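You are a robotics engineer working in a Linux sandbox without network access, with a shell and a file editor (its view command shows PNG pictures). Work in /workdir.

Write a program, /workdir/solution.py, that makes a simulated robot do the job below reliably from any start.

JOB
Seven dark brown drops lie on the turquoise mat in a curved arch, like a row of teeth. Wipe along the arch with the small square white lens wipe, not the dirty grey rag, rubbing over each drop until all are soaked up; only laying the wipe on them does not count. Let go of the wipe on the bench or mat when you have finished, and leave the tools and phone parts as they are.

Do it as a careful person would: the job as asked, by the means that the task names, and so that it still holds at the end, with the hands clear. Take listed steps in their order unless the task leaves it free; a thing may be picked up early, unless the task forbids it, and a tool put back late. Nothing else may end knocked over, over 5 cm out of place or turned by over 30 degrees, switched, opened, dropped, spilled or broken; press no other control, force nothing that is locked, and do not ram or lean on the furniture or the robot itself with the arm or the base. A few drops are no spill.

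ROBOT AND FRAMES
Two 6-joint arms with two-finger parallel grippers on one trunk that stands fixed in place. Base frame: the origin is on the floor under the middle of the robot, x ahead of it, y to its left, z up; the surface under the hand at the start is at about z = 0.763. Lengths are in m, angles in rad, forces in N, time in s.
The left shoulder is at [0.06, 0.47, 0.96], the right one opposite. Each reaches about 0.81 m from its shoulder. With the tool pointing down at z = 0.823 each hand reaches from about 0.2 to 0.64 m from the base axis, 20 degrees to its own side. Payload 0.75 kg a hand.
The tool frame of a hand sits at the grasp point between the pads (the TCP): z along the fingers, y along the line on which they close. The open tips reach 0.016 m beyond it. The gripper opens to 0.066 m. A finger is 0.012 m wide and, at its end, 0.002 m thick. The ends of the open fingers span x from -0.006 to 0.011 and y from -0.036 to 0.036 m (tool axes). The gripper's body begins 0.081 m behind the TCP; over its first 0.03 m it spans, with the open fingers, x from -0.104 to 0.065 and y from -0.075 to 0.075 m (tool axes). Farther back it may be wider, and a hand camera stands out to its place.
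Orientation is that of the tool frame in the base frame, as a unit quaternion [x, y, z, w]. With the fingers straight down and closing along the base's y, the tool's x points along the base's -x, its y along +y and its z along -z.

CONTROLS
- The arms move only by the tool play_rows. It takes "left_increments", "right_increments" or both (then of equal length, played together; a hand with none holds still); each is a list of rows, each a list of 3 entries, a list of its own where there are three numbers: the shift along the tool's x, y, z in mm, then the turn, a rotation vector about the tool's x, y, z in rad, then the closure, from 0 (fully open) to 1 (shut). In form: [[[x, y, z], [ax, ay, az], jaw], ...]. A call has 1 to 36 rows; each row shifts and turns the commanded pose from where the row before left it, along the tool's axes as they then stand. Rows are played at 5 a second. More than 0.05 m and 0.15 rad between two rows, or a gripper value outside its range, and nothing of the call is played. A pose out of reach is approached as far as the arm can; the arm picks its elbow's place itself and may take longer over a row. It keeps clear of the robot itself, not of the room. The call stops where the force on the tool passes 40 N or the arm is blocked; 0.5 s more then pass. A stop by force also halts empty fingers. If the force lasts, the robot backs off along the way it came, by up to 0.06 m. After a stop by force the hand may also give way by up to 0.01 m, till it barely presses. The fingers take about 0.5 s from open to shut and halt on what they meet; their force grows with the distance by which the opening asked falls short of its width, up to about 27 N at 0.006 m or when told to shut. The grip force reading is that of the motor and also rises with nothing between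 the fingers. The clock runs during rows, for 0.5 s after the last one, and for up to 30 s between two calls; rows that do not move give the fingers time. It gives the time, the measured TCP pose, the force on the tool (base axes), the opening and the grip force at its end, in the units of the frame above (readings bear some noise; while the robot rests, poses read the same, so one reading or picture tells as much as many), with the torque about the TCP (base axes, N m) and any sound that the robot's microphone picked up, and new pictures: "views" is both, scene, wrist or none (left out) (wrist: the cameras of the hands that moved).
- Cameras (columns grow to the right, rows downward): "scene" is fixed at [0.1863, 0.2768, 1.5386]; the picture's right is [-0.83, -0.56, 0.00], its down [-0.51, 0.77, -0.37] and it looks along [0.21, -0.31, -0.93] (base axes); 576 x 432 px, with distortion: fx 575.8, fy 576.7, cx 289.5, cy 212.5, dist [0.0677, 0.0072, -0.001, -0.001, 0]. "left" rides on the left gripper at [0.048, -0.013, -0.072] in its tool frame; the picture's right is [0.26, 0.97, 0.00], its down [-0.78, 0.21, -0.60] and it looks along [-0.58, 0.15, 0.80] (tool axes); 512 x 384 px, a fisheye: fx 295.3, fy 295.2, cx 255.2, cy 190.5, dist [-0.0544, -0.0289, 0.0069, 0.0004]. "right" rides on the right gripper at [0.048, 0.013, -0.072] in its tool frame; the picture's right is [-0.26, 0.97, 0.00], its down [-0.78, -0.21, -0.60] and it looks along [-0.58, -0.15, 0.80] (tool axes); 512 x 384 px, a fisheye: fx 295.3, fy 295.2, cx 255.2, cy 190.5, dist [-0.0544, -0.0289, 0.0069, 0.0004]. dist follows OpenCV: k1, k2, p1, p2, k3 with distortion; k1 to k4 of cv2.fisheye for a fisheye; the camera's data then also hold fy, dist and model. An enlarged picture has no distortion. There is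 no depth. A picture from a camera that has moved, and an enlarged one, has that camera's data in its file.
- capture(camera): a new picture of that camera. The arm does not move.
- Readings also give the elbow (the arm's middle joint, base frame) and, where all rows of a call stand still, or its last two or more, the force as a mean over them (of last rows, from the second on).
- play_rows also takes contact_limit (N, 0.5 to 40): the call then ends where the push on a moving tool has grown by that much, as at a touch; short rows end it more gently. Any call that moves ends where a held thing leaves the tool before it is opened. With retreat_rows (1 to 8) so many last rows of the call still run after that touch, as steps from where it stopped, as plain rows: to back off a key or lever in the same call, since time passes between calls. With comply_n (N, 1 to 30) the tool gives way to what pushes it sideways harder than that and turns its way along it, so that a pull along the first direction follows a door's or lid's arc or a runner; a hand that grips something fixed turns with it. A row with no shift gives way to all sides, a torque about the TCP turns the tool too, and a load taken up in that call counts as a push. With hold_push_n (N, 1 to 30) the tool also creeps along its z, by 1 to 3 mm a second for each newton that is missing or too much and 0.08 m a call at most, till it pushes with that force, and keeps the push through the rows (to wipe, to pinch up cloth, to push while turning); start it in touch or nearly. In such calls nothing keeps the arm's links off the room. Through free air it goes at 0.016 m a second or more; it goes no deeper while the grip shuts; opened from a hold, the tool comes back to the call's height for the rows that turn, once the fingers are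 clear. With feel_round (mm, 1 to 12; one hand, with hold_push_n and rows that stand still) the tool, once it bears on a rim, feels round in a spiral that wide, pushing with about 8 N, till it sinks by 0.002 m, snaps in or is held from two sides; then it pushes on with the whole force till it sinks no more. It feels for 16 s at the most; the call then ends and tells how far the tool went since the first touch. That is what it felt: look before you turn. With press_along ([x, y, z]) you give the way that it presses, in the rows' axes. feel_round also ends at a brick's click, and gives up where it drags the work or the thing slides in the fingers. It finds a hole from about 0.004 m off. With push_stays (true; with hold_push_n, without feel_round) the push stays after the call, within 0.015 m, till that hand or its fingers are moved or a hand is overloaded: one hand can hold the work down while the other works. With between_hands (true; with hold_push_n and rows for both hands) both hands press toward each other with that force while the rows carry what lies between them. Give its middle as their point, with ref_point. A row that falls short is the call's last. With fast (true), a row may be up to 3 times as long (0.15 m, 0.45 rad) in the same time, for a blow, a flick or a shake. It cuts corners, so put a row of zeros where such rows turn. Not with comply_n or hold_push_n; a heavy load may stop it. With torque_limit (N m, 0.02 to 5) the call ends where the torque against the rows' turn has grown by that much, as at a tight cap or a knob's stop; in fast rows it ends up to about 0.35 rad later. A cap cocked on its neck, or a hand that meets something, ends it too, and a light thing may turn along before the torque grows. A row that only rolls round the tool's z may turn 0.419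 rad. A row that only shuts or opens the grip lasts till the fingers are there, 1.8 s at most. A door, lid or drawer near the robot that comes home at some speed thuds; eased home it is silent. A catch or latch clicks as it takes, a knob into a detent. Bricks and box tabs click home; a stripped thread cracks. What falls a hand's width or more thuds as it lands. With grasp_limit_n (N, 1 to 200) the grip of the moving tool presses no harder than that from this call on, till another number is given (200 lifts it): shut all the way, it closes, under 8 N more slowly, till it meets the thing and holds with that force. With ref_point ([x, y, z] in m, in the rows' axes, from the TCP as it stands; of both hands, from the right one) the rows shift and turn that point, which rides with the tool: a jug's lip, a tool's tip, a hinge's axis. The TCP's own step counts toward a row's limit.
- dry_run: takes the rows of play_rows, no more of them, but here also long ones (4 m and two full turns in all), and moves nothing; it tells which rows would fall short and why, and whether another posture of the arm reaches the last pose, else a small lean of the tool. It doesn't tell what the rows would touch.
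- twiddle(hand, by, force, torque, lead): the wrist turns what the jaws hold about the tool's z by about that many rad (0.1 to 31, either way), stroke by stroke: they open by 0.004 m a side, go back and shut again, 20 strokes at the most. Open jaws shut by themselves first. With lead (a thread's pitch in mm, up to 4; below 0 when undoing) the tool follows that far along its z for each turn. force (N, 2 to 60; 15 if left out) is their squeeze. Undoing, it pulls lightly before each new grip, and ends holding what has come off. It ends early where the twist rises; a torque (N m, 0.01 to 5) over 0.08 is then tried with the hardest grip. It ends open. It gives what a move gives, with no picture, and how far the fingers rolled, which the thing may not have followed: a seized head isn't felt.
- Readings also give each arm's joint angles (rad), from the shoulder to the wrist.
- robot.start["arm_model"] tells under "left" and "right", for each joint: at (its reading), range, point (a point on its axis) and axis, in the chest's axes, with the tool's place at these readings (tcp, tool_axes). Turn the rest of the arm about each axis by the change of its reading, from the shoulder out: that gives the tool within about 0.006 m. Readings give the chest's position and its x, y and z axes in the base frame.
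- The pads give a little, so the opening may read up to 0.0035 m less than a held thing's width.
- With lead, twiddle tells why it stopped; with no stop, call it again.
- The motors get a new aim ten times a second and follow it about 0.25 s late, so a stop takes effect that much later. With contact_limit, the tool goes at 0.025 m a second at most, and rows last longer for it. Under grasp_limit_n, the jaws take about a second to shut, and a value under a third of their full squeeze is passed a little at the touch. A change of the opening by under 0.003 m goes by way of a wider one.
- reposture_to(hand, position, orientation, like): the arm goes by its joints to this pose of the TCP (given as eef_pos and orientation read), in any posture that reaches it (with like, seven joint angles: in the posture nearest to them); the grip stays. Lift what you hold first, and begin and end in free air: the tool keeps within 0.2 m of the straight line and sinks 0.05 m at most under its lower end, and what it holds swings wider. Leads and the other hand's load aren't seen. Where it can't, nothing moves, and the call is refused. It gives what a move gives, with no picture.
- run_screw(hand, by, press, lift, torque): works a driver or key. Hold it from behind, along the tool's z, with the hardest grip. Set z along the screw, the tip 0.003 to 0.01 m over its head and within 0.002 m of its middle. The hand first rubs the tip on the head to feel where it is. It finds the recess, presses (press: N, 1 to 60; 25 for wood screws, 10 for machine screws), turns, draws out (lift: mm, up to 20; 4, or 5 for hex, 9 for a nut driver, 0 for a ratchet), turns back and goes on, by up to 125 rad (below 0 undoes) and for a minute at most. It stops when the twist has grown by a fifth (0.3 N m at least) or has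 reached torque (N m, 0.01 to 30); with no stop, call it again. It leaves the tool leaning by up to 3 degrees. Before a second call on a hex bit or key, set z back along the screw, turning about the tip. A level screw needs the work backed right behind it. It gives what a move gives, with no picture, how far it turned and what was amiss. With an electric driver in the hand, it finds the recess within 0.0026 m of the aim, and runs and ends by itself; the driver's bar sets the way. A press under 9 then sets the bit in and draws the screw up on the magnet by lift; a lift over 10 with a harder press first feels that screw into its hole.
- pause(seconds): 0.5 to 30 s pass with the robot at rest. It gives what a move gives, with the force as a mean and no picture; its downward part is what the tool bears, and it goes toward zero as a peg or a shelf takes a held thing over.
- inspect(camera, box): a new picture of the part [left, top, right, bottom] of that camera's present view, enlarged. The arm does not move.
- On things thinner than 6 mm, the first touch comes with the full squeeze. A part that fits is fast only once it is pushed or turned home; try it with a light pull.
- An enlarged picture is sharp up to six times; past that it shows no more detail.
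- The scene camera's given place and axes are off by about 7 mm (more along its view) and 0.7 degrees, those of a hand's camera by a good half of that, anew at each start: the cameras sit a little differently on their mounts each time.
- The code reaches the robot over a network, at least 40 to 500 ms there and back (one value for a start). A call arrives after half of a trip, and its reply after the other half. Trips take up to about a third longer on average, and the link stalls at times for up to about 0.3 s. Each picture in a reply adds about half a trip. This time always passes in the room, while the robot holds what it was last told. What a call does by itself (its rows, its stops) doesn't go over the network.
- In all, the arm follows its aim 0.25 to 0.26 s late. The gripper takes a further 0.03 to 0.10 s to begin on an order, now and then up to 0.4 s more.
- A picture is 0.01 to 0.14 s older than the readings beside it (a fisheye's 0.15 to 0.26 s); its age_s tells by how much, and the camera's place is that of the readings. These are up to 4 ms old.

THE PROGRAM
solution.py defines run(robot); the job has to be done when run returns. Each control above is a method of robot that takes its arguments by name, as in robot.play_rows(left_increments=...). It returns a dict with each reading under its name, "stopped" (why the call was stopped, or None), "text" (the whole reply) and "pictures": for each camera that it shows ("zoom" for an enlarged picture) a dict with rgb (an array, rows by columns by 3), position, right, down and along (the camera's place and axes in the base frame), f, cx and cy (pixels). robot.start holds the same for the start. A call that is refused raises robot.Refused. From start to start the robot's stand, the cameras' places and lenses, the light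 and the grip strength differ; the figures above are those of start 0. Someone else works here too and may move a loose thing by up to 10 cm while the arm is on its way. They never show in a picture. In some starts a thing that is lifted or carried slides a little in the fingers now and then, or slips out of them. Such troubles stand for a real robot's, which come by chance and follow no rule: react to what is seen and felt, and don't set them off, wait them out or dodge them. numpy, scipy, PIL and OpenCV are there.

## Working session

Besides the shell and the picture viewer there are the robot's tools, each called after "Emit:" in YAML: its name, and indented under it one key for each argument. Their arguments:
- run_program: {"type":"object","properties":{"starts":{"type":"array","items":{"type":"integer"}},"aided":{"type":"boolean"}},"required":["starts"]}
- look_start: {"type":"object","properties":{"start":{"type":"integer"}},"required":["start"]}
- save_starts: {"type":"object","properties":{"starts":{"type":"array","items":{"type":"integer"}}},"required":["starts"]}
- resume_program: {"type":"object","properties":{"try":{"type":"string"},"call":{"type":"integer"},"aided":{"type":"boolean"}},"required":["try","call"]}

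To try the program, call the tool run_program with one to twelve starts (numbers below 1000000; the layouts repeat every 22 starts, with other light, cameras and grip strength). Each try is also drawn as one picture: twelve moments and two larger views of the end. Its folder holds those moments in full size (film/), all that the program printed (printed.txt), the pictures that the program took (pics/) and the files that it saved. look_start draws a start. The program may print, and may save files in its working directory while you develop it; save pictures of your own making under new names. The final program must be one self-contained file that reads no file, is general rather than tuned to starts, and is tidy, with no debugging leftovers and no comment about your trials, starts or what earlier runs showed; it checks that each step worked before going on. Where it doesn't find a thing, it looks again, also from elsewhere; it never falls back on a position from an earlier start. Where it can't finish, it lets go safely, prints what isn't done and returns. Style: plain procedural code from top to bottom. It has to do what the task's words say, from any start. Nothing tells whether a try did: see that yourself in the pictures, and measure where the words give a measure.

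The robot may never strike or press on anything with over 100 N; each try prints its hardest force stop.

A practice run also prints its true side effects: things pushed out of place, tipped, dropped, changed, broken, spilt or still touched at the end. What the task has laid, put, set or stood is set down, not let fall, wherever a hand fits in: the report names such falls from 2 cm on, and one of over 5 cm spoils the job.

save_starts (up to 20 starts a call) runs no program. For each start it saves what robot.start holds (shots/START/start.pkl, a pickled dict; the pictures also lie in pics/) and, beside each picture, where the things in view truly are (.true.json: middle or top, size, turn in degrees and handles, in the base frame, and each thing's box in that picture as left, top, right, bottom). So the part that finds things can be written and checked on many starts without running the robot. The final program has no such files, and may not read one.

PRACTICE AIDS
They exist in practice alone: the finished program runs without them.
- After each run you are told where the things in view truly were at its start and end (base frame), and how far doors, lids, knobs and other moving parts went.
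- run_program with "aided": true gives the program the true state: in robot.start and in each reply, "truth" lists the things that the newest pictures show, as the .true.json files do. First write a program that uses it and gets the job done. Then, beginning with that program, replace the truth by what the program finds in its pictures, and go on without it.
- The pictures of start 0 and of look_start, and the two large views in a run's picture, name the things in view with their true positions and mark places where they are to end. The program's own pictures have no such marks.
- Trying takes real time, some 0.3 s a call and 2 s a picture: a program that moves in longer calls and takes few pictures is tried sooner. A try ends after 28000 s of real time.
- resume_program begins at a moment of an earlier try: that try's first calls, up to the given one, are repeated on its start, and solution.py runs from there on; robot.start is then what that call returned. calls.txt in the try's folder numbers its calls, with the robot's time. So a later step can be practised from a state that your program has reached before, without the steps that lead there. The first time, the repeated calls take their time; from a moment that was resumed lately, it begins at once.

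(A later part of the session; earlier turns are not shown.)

```bash
cd /workdir; ls runs; ls runs/022_start5 runs/022_start5/pics; cat runs/022_start5/log.txt | tail -60; cat dev/x2.py; cat dev/build.py
```

```text
003_start0
004_start0
005_start0
005_start1
005_start2
006_start1
006_start10
006_start11
006_start2
006_start5
006_start7
007_start2
008_start2
009_start0
009_start1
009_start2
009_start7
010_start2
011_start2
012_start0
012_start1
012_start2
013_start2
014_start2
015_start1
015_start2
015_start7
016_start1
017_start2
018_start2
019_start0
019_start10
019_start18
019_start31
019_start5
019_start7
020_start31
020_start5
020_start7
021_start7
022_start5
runs/022_start5:
calls.txt
film
film.png
log.txt
pics
printed.txt
solution.py

runs/022_start5/pics:
130_scene.json
130_scene.png
131_zoom.json
131_zoom.png
137_zoom.json
137_zoom.png
138_right.json
138_right.png
139_zoom.json
139_zoom.png
148_zoom.json
148_zoom.png
149_right.json
149_right.png
150_zoom.json
150_zoom.png
158_zoom.json
158_zoom.png
159_right.json
159_right.png
160_zoom.json
160_zoom.png
173_zoom.json
173_zoom.png
174_right.json
174_right.png
175_zoom.json
175_zoom.png
188_zoom.json
188_zoom.png
189_right.json
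189_right.png
190_zoom.json
190_zoom.png
arch [[0.3994, 0.1552], [0.4258, 0.1483], [0.4435, 0.131], [0.4509, 0.1055], [0.4433, 0.0814], [0.4257, 0.0615], [0.3998, 0.0558]]
seen shift [-0.0145, -0.0046]
    8  t 188.4 [0.2964, -0.084, 0.9027] [4.0, 4.0, -3.0] F [-8.3, -13.2, 0.3] open 0.0657 0.1  
    13  t 191.7 [0.3274, -0.022, 0.8412] [3.0, 2.0, -1.0] F [-11.5, -11.2, 1.7] open 0.0657 0.0  
    1  t 192.5 [0.3279, 0.2237, 0.8112] [2.0, -1.0, 3.0] F [3.9, -4.1, -9.9] open 0.0658 0.0  
    2  t 193.5 [0.3456, 0.1711, 0.8333] [-1.0, -1.0, -9.0] F [-9.2, 11.6, 1.6] open 0.0658 0.0  
SHOT start
    2  t 196.1 [0.3389, 0.2179, 0.8122] [1.0, 2.0, 2.0] F [10.6, -11.5, -6.0] open 0.0263 0.0  
    4  t 197.5 [0.3436, 0.2152, 0.7963] [-4.0, 5.0, -13.0] F [1.8, -3.1, 6.3] open 0.0263 0.1  
    30  t 204.1 [0.3411, 0.1295, 0.7967] [-1.0, 1.0, -11.0] F [-9.6, 13.1, 1.4] open 0.0263 0.1  
    2  t 205.1 [0.3366, 0.1344, 0.8065] [3.0, -4.0, 8.0] F [-1.3, 1.3, -9.1] open 0.0263 0.0  
    2  t 206.1 [0.3434, 0.1692, 0.8224] [2.0, 1.0, 2.0] F [12.0, -11.4, -4.4] open 0.0657 0.1  
SHOT hover -y
    2  t 208.7 [0.3418, 0.1314, 0.8257] [-2.0, -1.0, -12.0] F [-10.4, 13.0, 1.6] open 0.0259 0.0  
    3  t 209.9 [0.3429, 0.1278, 0.8005] [-3.0, 2.0, -13.0] F [0.4, 2.7, 5.1] open 0.0259 0.0  
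    30  t 216.5 [0.3381, 0.2186, 0.788] [2.0, 1.0, 2.0] F [11.1, -11.9, -7.1] open 0.0259 0.0  
    2  t 217.6 [0.337, 0.2202, 0.8108] [3.0, -0.0, 3.0] F [2.9, -4.0, -9.2] open 0.0259 0.0  
    2  t 218.6 [0.3444, 0.1714, 0.8343] [1.0, -1.0, -10.0] F [-10.2, 10.5, 1.8] open 0.0662 0.1  
SHOT hover +y
    2  t 221.2 [0.3387, 0.2179, 0.8142] [1.0, 2.0, -0.0] F [10.9, -11.1, -5.5] open 0.0131 0.0  
    3  t 222.4 [0.3435, 0.2151, 0.7939] [-4.0, 5.0, -13.0] F [2.6, -1.8, 6.8] open 0.0131 0.0  
    3 2 t 223.6 [0.3436, 0.2149, 0.7911] [-4.0, 5.0, -10.0] F [2.0, -2.2, 6.0] open 0.0131 0.1  
    3 2 t 224.8 [0.3435, 0.215, 0.788] [-4.0, 5.0, -7.0] F [1.5, -0.6, 5.9] open 0.0131 0.0  
    3 2 t 226.0 [0.3436, 0.2152, 0.7859] [-4.0, 5.0, -8.0] F [0.4, -0.6, 6.9] open 0.0131 0.0  
    3 2 t 227.3 [0.3435, 0.2151, 0.7829] [-4.0, 5.0, -7.0] F [1.0, -1.4, 5.3] open 0.0131 0.1  
    11 2 t 230.1 [0.3448, 0.152, 0.7794] [-5.0, -3.0, -6.0] F [-8.7, 16.2, 9.6] open 0.0138 2.9  
slide miss [-5.0, 8.0] bias [0.0, 0.0]
    16  t 233.9 [0.341, 0.1094, 0.805] [-2.0, 0.0, -6.0] F [-9.4, 13.3, 1.5] open 0.0134 0.0  
    1  t 234.7 [0.3386, 0.112, 0.806] [1.0, -3.0, 8.0] F [-3.9, 5.7, -5.5] open 0.0134 0.1  
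    3  t 235.9 [0.3432, 0.1681, 0.8165] [2.0, 2.0, 8.0] F [10.9, -12.3, -4.9] open 0.0656 0.1  
SHOT press -y
    2  t 238.5 [0.3407, 0.13, 0.8202] [-1.0, 0.0, -6.0] F [-10.3, 13.5, 1.3] open 0.0134 0.1  
    3  t 239.7 [0.343, 0.1268, 0.7901] [-3.0, 3.0, -9.0] F [-0.4, 0.5, 6.3] open 0.0134 0.1  
    3 2 t 240.9 [0.3431, 0.1267, 0.7869] [-3.0, 3.0, -6.0] F [1.1, -0.8, 5.8] open 0.0134 0.1  
    3 2 t 242.1 [0.3432, 0.1264, 0.7836] [-3.0, 4.0, -7.0] F [0.7, -0.1, 5.4] open 0.0134 0.1  
    3 2 t 243.4 [0.3431, 0.1264, 0.7802] [-3.0, 4.0, -7.0] F [0.4, 0.2, 4.5] open 0.0134 0.1  
    3 2 t 244.6 [0.343, 0.1261, 0.7788] [-3.0, 4.0, -9.0] F [-0.6, 1.3, 9.5] open 0.0129 0.0  
    11 2 t 247.4 [0.3429, 0.1832, 0.7789] [-3.0, 17.0, -10.0] F [8.1, -18.4, 7.8] open 0.0118 0.0  
slide miss [-3.0, 7.0] bias [0.0, 0.0]
    16  t 251.2 [0.3401, 0.2379, 0.798] [-0.0, 3.0, 6.0] F [9.5, -9.5, -8.3] open 0.0133 0.1  
    1  t 252.0 [0.3387, 0.2396, 0.8073] [1.0, 1.0, 7.0] F [5.5, -6.2, -9.3] open 0.0133 0.0  
    3  t 253.2 [0.3453, 0.1715, 0.8273] [-0.0, -2.0, -3.0] F [-9.4, 11.2, 1.0] open 0.0661 0.0  
SHOT press +y
def shot(robot, arm, tag):
    log("SHOT", tag); robot.pause(seconds=0.5)
    robot.inspect(camera="left", box=[130, 60, 390, 255])
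    pic = robot.capture(camera="right")["pictures"]["right"]
    global MAT_Z
    keep = MAT_Z; MAT_Z = tcp(arm)[2] - 0.02
    u, v = project(pic, tcp(arm)[None, :2])[0]; MAT_Z = keep
    robot.inspect(camera="right", box=[int(max(u - 60, 0)), int(max(v - 45, 0)), int(min(u + 60, 511)), int(min(v + 45, 383))])
def run(robot):
    arm, bench = resumed(robot, 0.0)
    R = new_arm(robot, "right")
    move(R, [0.30, -0.08, 0.9], Rotation.from_rotvec([0, 0, 0]).as_matrix() @ DOWN)
    look = Rotation.from_rotvec([0.5, 0, 0]).as_matrix() @ Rotation.from_rotvec([0, 0, np.pi / 2]).as_matrix() @ DOWN
    move(R, [0.33, -0.02, 0.84], look)
    home = np.array([0.345, 0.17])
    def show(tag):
        rise(arm, HOP_Z); arm["jaw"] = 0.0; move(arm, [*home, HOP_Z + 0.01], DOWN); shot(robot, arm, tag)
    show("start")
    arm["jaw"] = 0.6
    move(arm, [0.34, 0.22, HOP_Z]); move(arm, [0.34, 0.22, 0.783], step=0.01)
    play(arm, arm["aim"] + np.linspace([0, 0, 0], [0, -0.09, 0.003], 30))
    show("hover -y")
    arm["jaw"] = 0.6
    move(arm, [0.34, 0.13, HOP_Z]); move(arm, [0.34, 0.13, 0.787], step=0.01)
    play(arm, arm["aim"] + np.linspace([0, 0, 0], [0, 0.09, 0.003], 30))
    show("hover +y")
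    arm["jaw"] = 0.8
    touch_down(arm, [0.34, 0.22], 2); slide(arm, [[0.34, 0.22], [0.34, 0.16]])
    play(arm, arm["aim"] + np.linspace([0, 0, 0.01], [0, -0.04, 0.03], 16))
    show("press -y")
    arm["jaw"] = 0.8
    touch_down(arm, [0.34, 0.13], 2); slide(arm, [[0.34, 0.13], [0.34, 0.19]])
    play(arm, arm["aim"] + np.linspace([0, 0, 0.01], [0, 0.04, 0.035], 16))
    show("press +y")
"""build.py EXP RUN: solution.py = main.py without run() + bench data of an earlier run + experiment"""
import sys,re
s=open('/workdir/dev/main.py').read(); s=s[:s.index('def run(robot)')]
L=open('/workdir/runs/%s/log.txt'%sys.argv[2]).read().splitlines()
shift=re.search(r'shift (\[.*?\])',[l for l in L if l.startswith('seen')][0]).group(1)
arch=[l for l in L if l.startswith('arch [')][0][5:]
s+='''
def resumed(robot, jaw=1.0):
    log("arch", np.array(%s)); log("seen shift", np.array(%s))
    arm = new_arm(robot, "left"); arm["jaw"] = jaw; shift = np.array(%s); arch = np.array(%s) + shift
    robot.start["pictures"] = robot.capture(camera="scene")["pictures"]
    wet = np.zeros(GRID.shape[:2], np.uint8); cv2.polylines(wet, [cells(arch)], False, 1, int(0.028 / CELL))
    clear = np.uint8((abs(GRID - arch.mean(0) + [0.03, -0.03]) < [0.085, 0.13]).all(-1))
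    robot.inspect(camera="scene", box=[0, 0, 100, 100])
    return arm, {"arch": arch, "shift": shift, "wet": wet, "clear": clear}
'''%(arch,shift,shift,arch)
open('/workdir/solution.py','w').write(s+open('/workdir/dev/'+sys.argv[1]).read())
```

```bash
cd /workdir; cat dev/main.py
```

```text
"""Wipe the arch of drops off the repair mat with the white lens wipe (left hand)."""
import cv2
import numpy as np
from scipy.spatial.transform import Rotation

MAT_Z = 0.763
TOUCH_Z = MAT_Z + 0.016                 # TCP height with the fingertips on the mat
HOP_Z = TOUCH_Z + 0.035                 # TCP height between strokes
LOOK_Z = TOUCH_Z + 0.09                 # TCP height from which the hand camera sees the whole wipe
DOWN = np.diag([-1.0, 1.0, -1.0])       # fingers down, closing along the base's y
SLANT = Rotation.from_rotvec([-0.3, 0, 0]).as_matrix() @ DOWN       # leaning to the left, to reach farther
ASIDE = Rotation.from_rotvec([-0.7, 0, 0]).as_matrix() @ DOWN       # leaning out of the scene camera's view
SHOULDER = np.array([0.06, 0.47])
RIGHT_PARK = [0.19, -0.18, 1.05]
LEFT_PARKS = [[0.36, 0.42, 1.0], [0.22, 0.3, 1.05], [0.42, 0.5, 1.05]]
SLACK = 0.0075                          # how far joint friction makes the tool trail its command
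DROPS = 7

CELL = 0.0005                           # maps of the bench: columns run along x, rows along y
ORIGIN = np.array([0.15, -0.2])
GRID = ORIGIN + CELL * np.dstack(np.meshgrid(np.arange(1000), np.arange(1400)))
def log(*a):  # DEV
    with open('log.txt', 'a') as f: print(*[np.round(x, 4).tolist() if isinstance(x, np.ndarray) else x for x in a], file=f)  # DEV


# ---------------------------------------------------------------- seeing

def cells(points):
    """Column and row in the maps of base-frame points."""
    return np.clip(np.rint((np.asarray(points) - ORIGIN) / CELL), 0, [999, 1399]).astype(np.int32)


def value_at(field, points):
    index = cells(points)
    return field[index[..., 1], index[..., 0]]


def disc(width):
    size = int(width / CELL) | 1
    return cv2.getStructuringElement(cv2.MORPH_ELLIPSE, (size, size))


def project(picture, points):
    """Pixels at which points on the mat appear in a picture."""
    rays = np.concatenate([points, np.full_like(points[..., :1], MAT_Z)], -1) - picture["position"]
    x, y, z = (rays @ np.asarray(picture[axis]) for axis in ("right", "down", "along"))
    radius = np.maximum(np.hypot(x, y), 1e-9)
    angle = np.minimum(np.arctan2(radius, z), 1.2)
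    k = picture.get("dist")
    if picture.get("model") == "fisheye":
        bent = angle * np.polyval([*k[::-1], 1], angle ** 2)
    elif k is not None:
        bent = np.tan(angle) * np.polyval([k[4], k[1], k[0], 1], np.tan(angle) ** 2)
    else:
        bent = np.tan(angle)
    return np.stack([picture["cx"] + picture["f"] * bent * x / radius,
                     picture["cy"] + picture.get("fy", picture["f"]) * bent * y / radius], -1)


def top_view(picture, shift=0.0):
    """Maps of a picture: where it shows bare mat, liquid, something pale or white, and something dark."""
    pixels = project(picture, GRID - shift).astype(np.float32)
    colours = cv2.remap(picture["rgb"].astype(np.float32), pixels[..., 0], pixels[..., 1], cv2.INTER_LINEAR)
    colours = cv2.GaussianBlur(colours, (0, 0), 1.0)
    red, green, blue = colours.transpose(2, 0, 1)
    turquoise = (np.minimum(green, blue) > 1.5 * red) & (green > 0.74 * blue) & (blue > 0.9 * green) & (green > 45)
    mat_colour = np.median(colours[turquoise], axis=0) if turquoise.any() else np.inf
    r, g, b = (colours / mat_colour).transpose(2, 0, 1)
    liquid = (g > 1.13 * b) & (g < 0.8) & (r * b < 1.3 * g * g)
    pale = (red > 0.78 * blue) & (blue > 0.5 * red) & (r > 1.4)
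    return {"mat": (g > 0.3) & (g > 0.78 * b) & (g < 1.13 * b) & (r < 1.5 * g),
            "liquid": liquid, "pale": pale, "white": pale & (g > 0.95),
            "dark": (g < 0.5) & (r > 1.7 * g) & ~liquid}


def blobs(mask, operation, width):
    """Middle, area and convex outline of each patch of a cleaned mask, the largest first."""
    mask = cv2.morphologyEx(mask.astype(np.uint8), operation, disc(width))
    found = []
    for outline in cv2.findContours(mask, cv2.RETR_EXTERNAL, cv2.CHAIN_APPROX_SIMPLE)[0]:
        hull = cv2.convexHull(outline)
        moments = cv2.moments(hull)
        if moments["m00"] > 0:
            middle = ORIGIN + CELL * np.array([moments["m10"], moments["m01"]]) / moments["m00"]
            found.append((middle, moments["m00"] * CELL ** 2, hull))
    return sorted(found, key=lambda blob: -blob[1])


def find_drops(view):
    """The longest chain of drops with mat around them, in order from its left end to its right."""
    ring = 0.012 * np.array([[np.cos(a), np.sin(a)] for a in np.arange(0, 6.2, 0.2)])
    drops = np.array([middle for middle, area, _ in blobs(view["liquid"], cv2.MORPH_CLOSE, 0.003)
                      if 4e-5 < area < 3e-4 and value_at(view["mat"], middle + ring).mean() > 0.7])
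    if len(drops) < 3:
        return np.zeros((0, 2))
    linked = np.linalg.matrix_power(np.linalg.norm(drops[:, None] - drops, axis=2) < 0.055, len(drops))
    drops = drops[linked[np.argmax(linked.sum(axis=1))]]
    angles = np.arctan2(*(drops - drops.mean(axis=0)).T)
    order = np.argsort(angles)
    gaps = np.diff(angles[order], append=angles[order[0]] + 2 * np.pi)
    drops = np.roll(drops[order], -1 - np.argmax(gaps), axis=0)
    return drops if drops[0, 1] > drops[-1, 1] else drops[::-1]


def find_wipe(view, bench):
    """Middle of the wipe: a white square, or a pale crumpled thing on ground that was clear before."""
    for middle, area, hull in blobs(view["pale"], cv2.MORPH_OPEN, 0.009):
        if not 1.2e-4 < area < 9e-3 or np.linalg.norm(middle - bench["arch"].mean(axis=0)) > 0.25:
            continue
        sides = CELL * np.array(cv2.minAreaRect(hull)[1])
        square = area > max(3.5e-3, 0.8 * sides.prod()) and sides.max() < 1.5 * sides.min()
        if square and value_at(view["white"], middle) or value_at(bench["clear"], middle):
            cv2.fillConvexPoly(bench["clear"], hull, 1)
            return middle
    return None


def scene_view(robot, shift=0.0, around=None):
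    """Top view from the scene camera, enlarged round a place if one is given."""
    picture = robot.start["pictures"]["scene"]
    if around is None:
        return top_view(robot.capture(camera="scene")["pictures"]["scene"], shift)
    corners = project(picture, around - shift + 0.115 * np.array([[-1, -1], [-1, 1], [1, -1], [1, 1]]))
    corners = np.clip(corners, 0, np.array(picture["rgb"].shape[1::-1]) - 1).astype(int)
    box = corners.min(axis=0).tolist() + corners.max(axis=0).tolist()
    return top_view(robot.inspect(camera="scene", box=box)["pictures"]["zoom"], shift)


def hand_view(arm):
    arm["now"] = arm["robot"].pause(seconds=0.5)
    return top_view(arm["robot"].capture(camera="left")["pictures"]["left"])


# ---------------------------------------------------------------- moving

def tcp(arm):
    return np.array(arm["now"][arm["hand"] + "_eef_pos"])


def aim_at_reading(arm):
    arm["aim"] = tcp(arm)
    arm["axes"] = Rotation.from_quat(arm["now"][arm["hand"] + "_orientation"]).as_matrix()


def new_arm(robot, hand):
    arm = {"robot": robot, "hand": hand, "now": robot.start, "jaw": 0.0, "bias": np.zeros(2)}
    aim_at_reading(arm)
    return arm


def play(arm, points, axes=None, **options):
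    """Lead the commanded pose through points, one a row; False if the arm did not get through them."""
    turn = np.zeros(3)
    if axes is not None:
        turn = Rotation.from_matrix(arm["axes"].T @ axes).as_rotvec() / len(points)
    if "hold_push_n" in options:
        options["press_along"] = (-arm["axes"][2]).tolist()
    rows = []
    for point in points:
        rows.append([(1000 * (point - arm["aim"]) @ arm["axes"]).tolist(), turn.tolist(), arm["jaw"]])
        arm["aim"] = np.array(point, dtype=float)
        arm["axes"] = arm["axes"] @ Rotation.from_rotvec(turn).as_matrix()
    arm["now"] = arm["robot"].play_rows(**{arm["hand"] + "_increments": rows}, views="none", **options)
    n = arm["now"]; h = arm["hand"]  # DEV
    log("   ", len(rows), options.get("hold_push_n", ""), "t", n["time"], tcp(arm), ((arm["aim"] - tcp(arm)) * 1000).round(), "F", n[h + "_force"], "open", n[h + "_opening"], n[h + "_grasp_force"], (n["stopped"] or "")[:60], [k for k in n if len(k) > 28 and "allow" not in k] or "")  # DEV
    if arm["now"]["stopped"] or "out of reach" in arm["now"]["text"]:
        aim_at_reading(arm)
        return False
    if "hold_push_n" in options:
        arm["aim"][2] = tcp(arm)[2] - 0.01
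    return True


def move(arm, goal, axes=None, step=0.03, within=0.02):
    """Go straight to a pose, and correct until the reading is near enough to it."""
    target = np.array(goal, dtype=float)
    for _ in range(3):
        turn = 0 if axes is None else Rotation.from_matrix(arm["axes"].T @ axes).magnitude()
        count = int(max(np.linalg.norm(target - arm["aim"]) / step, turn / 0.13)) + 1
        if play(arm, np.linspace(arm["aim"], target, count + 1)[1:], axes):
            if np.linalg.norm(goal - tcp(arm)) < within:
                return True
            target += np.clip(goal - tcp(arm), -0.015, 0.015)
    return False


def rise(arm, height):
    return move(arm, [*arm["aim"][:2], max(height, arm["aim"][2])], step=0.015, within=0.025)


def touch_down(arm, place, push, axes=DOWN):
    """Lower the fingertips onto the mat at a place, until they bear on it."""
    if not (move(arm, [*place, HOP_Z], axes) and move(arm, [*place, TOUCH_Z + 0.002], step=0.012)):
        return False
    for _ in range(4):
        before = tcp(arm)[2]
        play(arm, [arm["aim"]] * 3, hold_push_n=push)
        if tcp(arm)[2] < TOUCH_Z + 0.008 and before - tcp(arm)[2] < 0.002:
            return True
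    return False


def spaced(path, step):
    """Evenly spaced points along a path."""
    along = np.concatenate([[0], np.cumsum(np.linalg.norm(np.diff(path, axis=0), axis=1))])
    marks = np.linspace(0, along[-1], int(along[-1] / step) + 2)
    return np.column_stack([np.interp(marks, along, axis) for axis in np.transpose(path)])


def unit(vectors):
    return vectors / np.linalg.norm(vectors, axis=-1, keepdims=True)


def slide(arm, path, step=0.007):
    """Rub along a path under a light push, aiming ahead by the slack of the joints."""
    points = spaced(path, 0.002) - 0.016 * arm["axes"][:2, 2]
    way = unit(np.gradient(points, axis=0))
    outward = unit(points - SHOULDER)
    aims = points + arm["bias"]
    for axis in (outward, outward[:, ::-1] * [-1, 1]):
        aims += SLACK * axis * np.clip(3 * (way * axis).sum(axis=1, keepdims=True), -1, 1)
    aims = spaced([arm["aim"][:2], *aims], step)[1:]
    for part in np.array_split(aims, np.ceil(len(aims) / 36)):
        if not play(arm, [[*aim, arm["aim"][2]] for aim in part], hold_push_n=2):
            return False
    miss = points[-1] - tcp(arm)[:2]
    log("slide miss", (miss * 1000).round(), "bias", (arm["bias"] * 1000).round())  # DEV
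    return holding(arm) and np.linalg.norm(miss) < 0.025 and tcp(arm)[2] < TOUCH_Z + 0.01


def holding(arm):
    return arm["jaw"] == 1.0 and 0.0004 < arm["now"]["left_opening"] < 0.015


# ---------------------------------------------------------------- the steps of the job

def study_bench(arm):
    """Find the arch and the clear ground, in the frame in which the arm reads its own place."""
    robot = arm["robot"]
    arch = np.zeros((0, 2))
    for park in LEFT_PARKS:
        move(arm, park, DOWN)
        picture = robot.capture(camera="scene")["pictures"]["scene"]
        rough = find_drops(top_view(picture))
        if len(rough):
            arch = max(arch, rough, find_drops(scene_view(robot, around=rough.mean(axis=0))), key=len)
        if len(arch) >= DROPS:
            break
    log("arch", arch)  # DEV
    if len(arch) < 4:
        return None

    # The hand camera, low over the drops, tells by how much the scene camera is off.
    for back, height in ((0.005, HOP_Z), (0.03, HOP_Z + 0.02), (-0.02, HOP_Z + 0.04)):
        above = arch.mean(axis=0) - [back, 0]
        move(arm, [*above, LOOK_Z + 0.04])
        move(arm, [*above, height], step=0.02)
        seen = find_drops(hand_view(arm))
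        pairs = (seen[:, None] - arch).reshape(-1, 2)
        agree = np.linalg.norm(pairs[:, None] - pairs, axis=2) < 0.007
        if len(pairs) and agree.sum(axis=1).max() >= 4:
            break
    else:
        return None
    shift = np.median(pairs[agree[np.argmax(agree.sum(axis=1))]], axis=0)
    log("seen", seen, "shift", shift, "from", agree.sum(axis=1).max())  # DEV

    view = top_view(picture, shift)
    clear = cv2.morphologyEx(view["mat"].astype(np.uint8), cv2.MORPH_CLOSE, disc(0.003))
    wet = np.zeros_like(clear)
    cv2.polylines(wet, [cells(arch + shift)], False, 1, int(0.028 / CELL))
    bench = {"arch": arch + shift, "shift": shift, "clear": clear | wet, "wet": wet}
    bench["wipe"] = find_wipe(view, bench)
    return bench


def hover_over_wipe(arm, bench):
    """Bring the hand over the wipe and see that it is there; look for it afresh where it is not."""
    for park in [None] + LEFT_PARKS:
        if park is not None:
            move(arm, [*arm["aim"][:2], max(arm["aim"][2], LOOK_Z + 0.06)])
            move(arm, park, DOWN)
            bench["wipe"] = find_wipe(scene_view(arm["robot"], bench["shift"]), bench)
        for _ in range(3):
            if bench["wipe"] is None:
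                break
            move(arm, [*bench["wipe"] + [0.005, 0], LOOK_Z], DOWN)
            seen = find_wipe(hand_view(arm), bench)
            log("wipe", bench["wipe"], "hand camera", seen)  # DEV
            if seen is not None and np.linalg.norm(seen - bench["wipe"]) < 0.016:
                return True
            bench["wipe"] = seen
    return False


def pick_up_wipe(arm, bench):
    """Pinch up a fold of the wipe. Both fingertips must bear on it, so each new try leans the hand anew."""
    for lean in (0, 0.05, -0.05, 0.09, -0.09, 0.025, -0.025, 0):
        arm["jaw"] = 0.0
        rise(arm, LOOK_Z)
        if not hover_over_wipe(arm, bench):
            return False
        arm["jaw"] = 0.3
        grip = bench["wipe"] + [0.004, -0.004]
        if touch_down(arm, grip, 4, DOWN @ Rotation.from_rotvec([lean, 0, 0]).as_matrix()):
            arm["jaw"] = 1.0
            play(arm, [arm["aim"]] * 3)
            rise(arm, HOP_Z)
            log("PINCH", lean, holding(arm), arm["now"]["left_opening"], arm["now"]["left_grasp_force"])  # DEV
            if holding(arm):
                return True
    return False


def rub(arm, bench, path):
    """Rub along a path with the wipe; where that fails, take the wipe up again if need be and repeat."""
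    cv2.polylines(bench["wet"], [cells(path)], False, 1, int(0.028 / CELL))
    for _ in range(4):
        if not (holding(arm) or pick_up_wipe(arm, bench)):
            return False
        there = tcp(arm)[2] < TOUCH_Z + 0.008 and np.linalg.norm(tcp(arm)[:2] - path[0]) < 0.015
        done = (there or rise(arm, HOP_Z) and touch_down(arm, path[0] + arm["bias"], 2)) and slide(arm, path)
        bench["wipe"] = tcp(arm)[:2]
        if done:
            return True
    return False


def rub_arch(arm, bench):
    """Rub forth and back along the whole arch, twice, running out onto bare mat at both ends."""
    arch = bench["arch"]
    outward = unit(arch - (arch[0] + arch[-1]) / 2)
    for way, offset in ((1, 0), (-1, 0), (1, 0.004), (-1, -0.004)):
        line = (arch + offset * outward)[::way]
        first, last = line[[0, -1]] + 0.04 * unit(line[[0, -1]] - line[[1, -2]])
        if not rub(arm, bench, np.array([first, *line, last])):
            return False
    return True


def find_puddles(arm, bench):
    """Hold the wipe aside and see what liquid is left, the largest puddle first; None if the view is blocked."""
    arch = bench["arch"]
    rise(arm, HOP_Z)
    lookout = [arch[:, 0].mean() - 0.035, arch[0, 1] + 0.085, LOOK_Z - 0.02]
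    for place, axes in [(lookout, ASIDE)] + [(park, DOWN) for park in LEFT_PARKS]:
        move(arm, place, axes)
        view = scene_view(arm["robot"], bench["shift"], arch.mean(axis=0) - [0.02, 0])
        log("hidden", np.sum(view["dark"] & bench["wet"]) * CELL ** 2 * 1e6)  # DEV
        if np.sum(view["dark"] & bench["wet"]) * CELL ** 2 < 2e-4:
            break
    else:
        return None
    free = cv2.morphologyEx(view["mat"] | bench["wet"], cv2.MORPH_CLOSE, disc(0.003))
    bench["room"] = CELL * cv2.distanceTransform(free, cv2.DIST_L2, 5)
    near = cv2.dilate(bench["wet"], disc(0.03)) & bench["clear"]
    found = [(middle, area) for middle, area, _ in blobs(view["liquid"], cv2.MORPH_CLOSE, 0.002)
             if area > 2e-6 and value_at(near, middle)]
    log("SURVEY t", arm["now"]["time"], "area", round(sum(a for _, a in found) * 1e6), [(round(a * 1e6), *m.round(3).tolist()) for m, a in found])  # DEV
    return found


def stroke_through(bench, middle, area, sideways):
    """A straight stroke through a puddle, out onto the mat that has been rubbed least, clear of other things."""
    reach = min(0.025 + 700 * area, 0.06)
    best = None
    for angle in np.radians(np.arange(0, 360, 15)):
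        way = np.array([np.cos(angle), np.sin(angle)])
        path = middle + sideways * way[::-1] * [-1, 1] + np.linspace(-0.02, reach, 20)[:, None] * way
        cost = (value_at(bench["rubbed"], path[8:]).mean() + 0.7 * abs(way[0])
                + 300 * max(0, 0.024 - value_at(bench["room"], path).min())
                + 60 * max(0, 0.02 - np.linalg.norm(bench["arch"] - path[-1], axis=1).min()))
        if best is None or cost < best[0]:
            best = cost, path
    bench["rubbed"] += cv2.polylines(np.zeros_like(bench["wet"]), [cells(best[1][5:])], False, 1, int(0.014 / CELL))
    log("STROKE", round(area * 1e6), middle, "to", best[1][-1], "cost", round(best[0], 2))  # DEV
    return best[1]


def rub_leftovers(arm, bench):
    """Rub over whatever liquid is still to be seen, until none gathers again."""
    for sideways in (0, 0, 0.003, -0.003) * 4:
        puddles = find_puddles(arm, bench)
        if puddles == []:
            arm["now"] = arm["robot"].pause(seconds=20)
            puddles = find_puddles(arm, bench)
        if not puddles:
            return puddles == []
        for middle, area in puddles[:6]:
            if not rub(arm, bench, stroke_through(bench, middle, area, sideways)):
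                return False
    return find_puddles(arm, bench) == []


def put_down_wipe(arm, bench):
    """Lay the wipe on the mat where it was found, let go, and see that it stays there."""
    place = bench["home"]
    for _ in range(4):
        rise(arm, HOP_Z)
        touch_down(arm, place, 2)
        arm["jaw"] = 0.5
        play(arm, [arm["aim"] + [0, 0, 0.012]] * 4)
        arm["jaw"] = 0.0
        rise(arm, HOP_Z)
        move(arm, [*place - [0.05, 0], HOP_Z])
        lying = hand_view(arm)["pale"] & (np.linalg.norm(GRID - place - [0.01, 0], axis=2) < 0.035)
        log("lying", lying.sum() * CELL ** 2 * 1e6)  # DEV
        if lying.sum() * CELL ** 2 > 6e-5:
            return True
    return False


def run(robot):
    move(new_arm(robot, "right"), RIGHT_PARK)
    arm = new_arm(robot, "left")
    bench = study_bench(arm)
    pick_up_wipe(arm, bench)
    bench["home"] = bench["wipe"] - [0, 0.01]
    bench["rubbed"] = cv2.polylines(np.zeros_like(bench["wet"]), [cells(bench["arch"])], False, 2, int(0.018 / CELL))
    log("arch rubbed", rub_arch(arm, bench))
    log("clean", rub_leftovers(arm, bench))
    log("put down", put_down_wipe(arm, bench))
    rise(arm, LOOK_Z + 0.06)
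    move(arm, LEFT_PARKS[0], DOWN)
    robot.pause(seconds=20); scene_view(robot, bench["shift"], bench["arch"].mean(axis=0) - [0.02, -0.02])  # DEV
```

```bash
cd /workdir; cat dev/mont.py; P=runs/022_start5/pics; python dev/mont.py /tmp/m.png 4 $P/137_zoom.png $P/139_zoom.png $P/148_zoom.png $P/150_zoom.png $P/158_zoom.png $P/160_zoom.png $P/173_zoom.png $P/175_zoom.png $P/188_zoom.png $P/190_zoom.png
```

```text
import sys,glob
from PIL import Image, ImageDraw
out=sys.argv[1]; cols=int(sys.argv[2]); fs=sys.argv[3:]
ims=[Image.open(f).convert('RGB') for f in fs]
w=max(i.width for i in ims); h=max(i.height for i in ims)
M=Image.new('RGB',(w*cols,h*((len(ims)+cols-1)//cols)))
for k,(i,f) in enumerate(zip(ims,fs)):
    ImageDraw.Draw(i).text((4,4),'/'.join(f.split('/')[-3:]).replace('pics/',''),fill=(255,255,0))
    M.paste(i,(w*(k%cols),h*(k//cols)))
if M.width>2000: M=M.resize((2000,int(M.height*2000/M.width)),Image.LANCZOS)
M.save(out)
```

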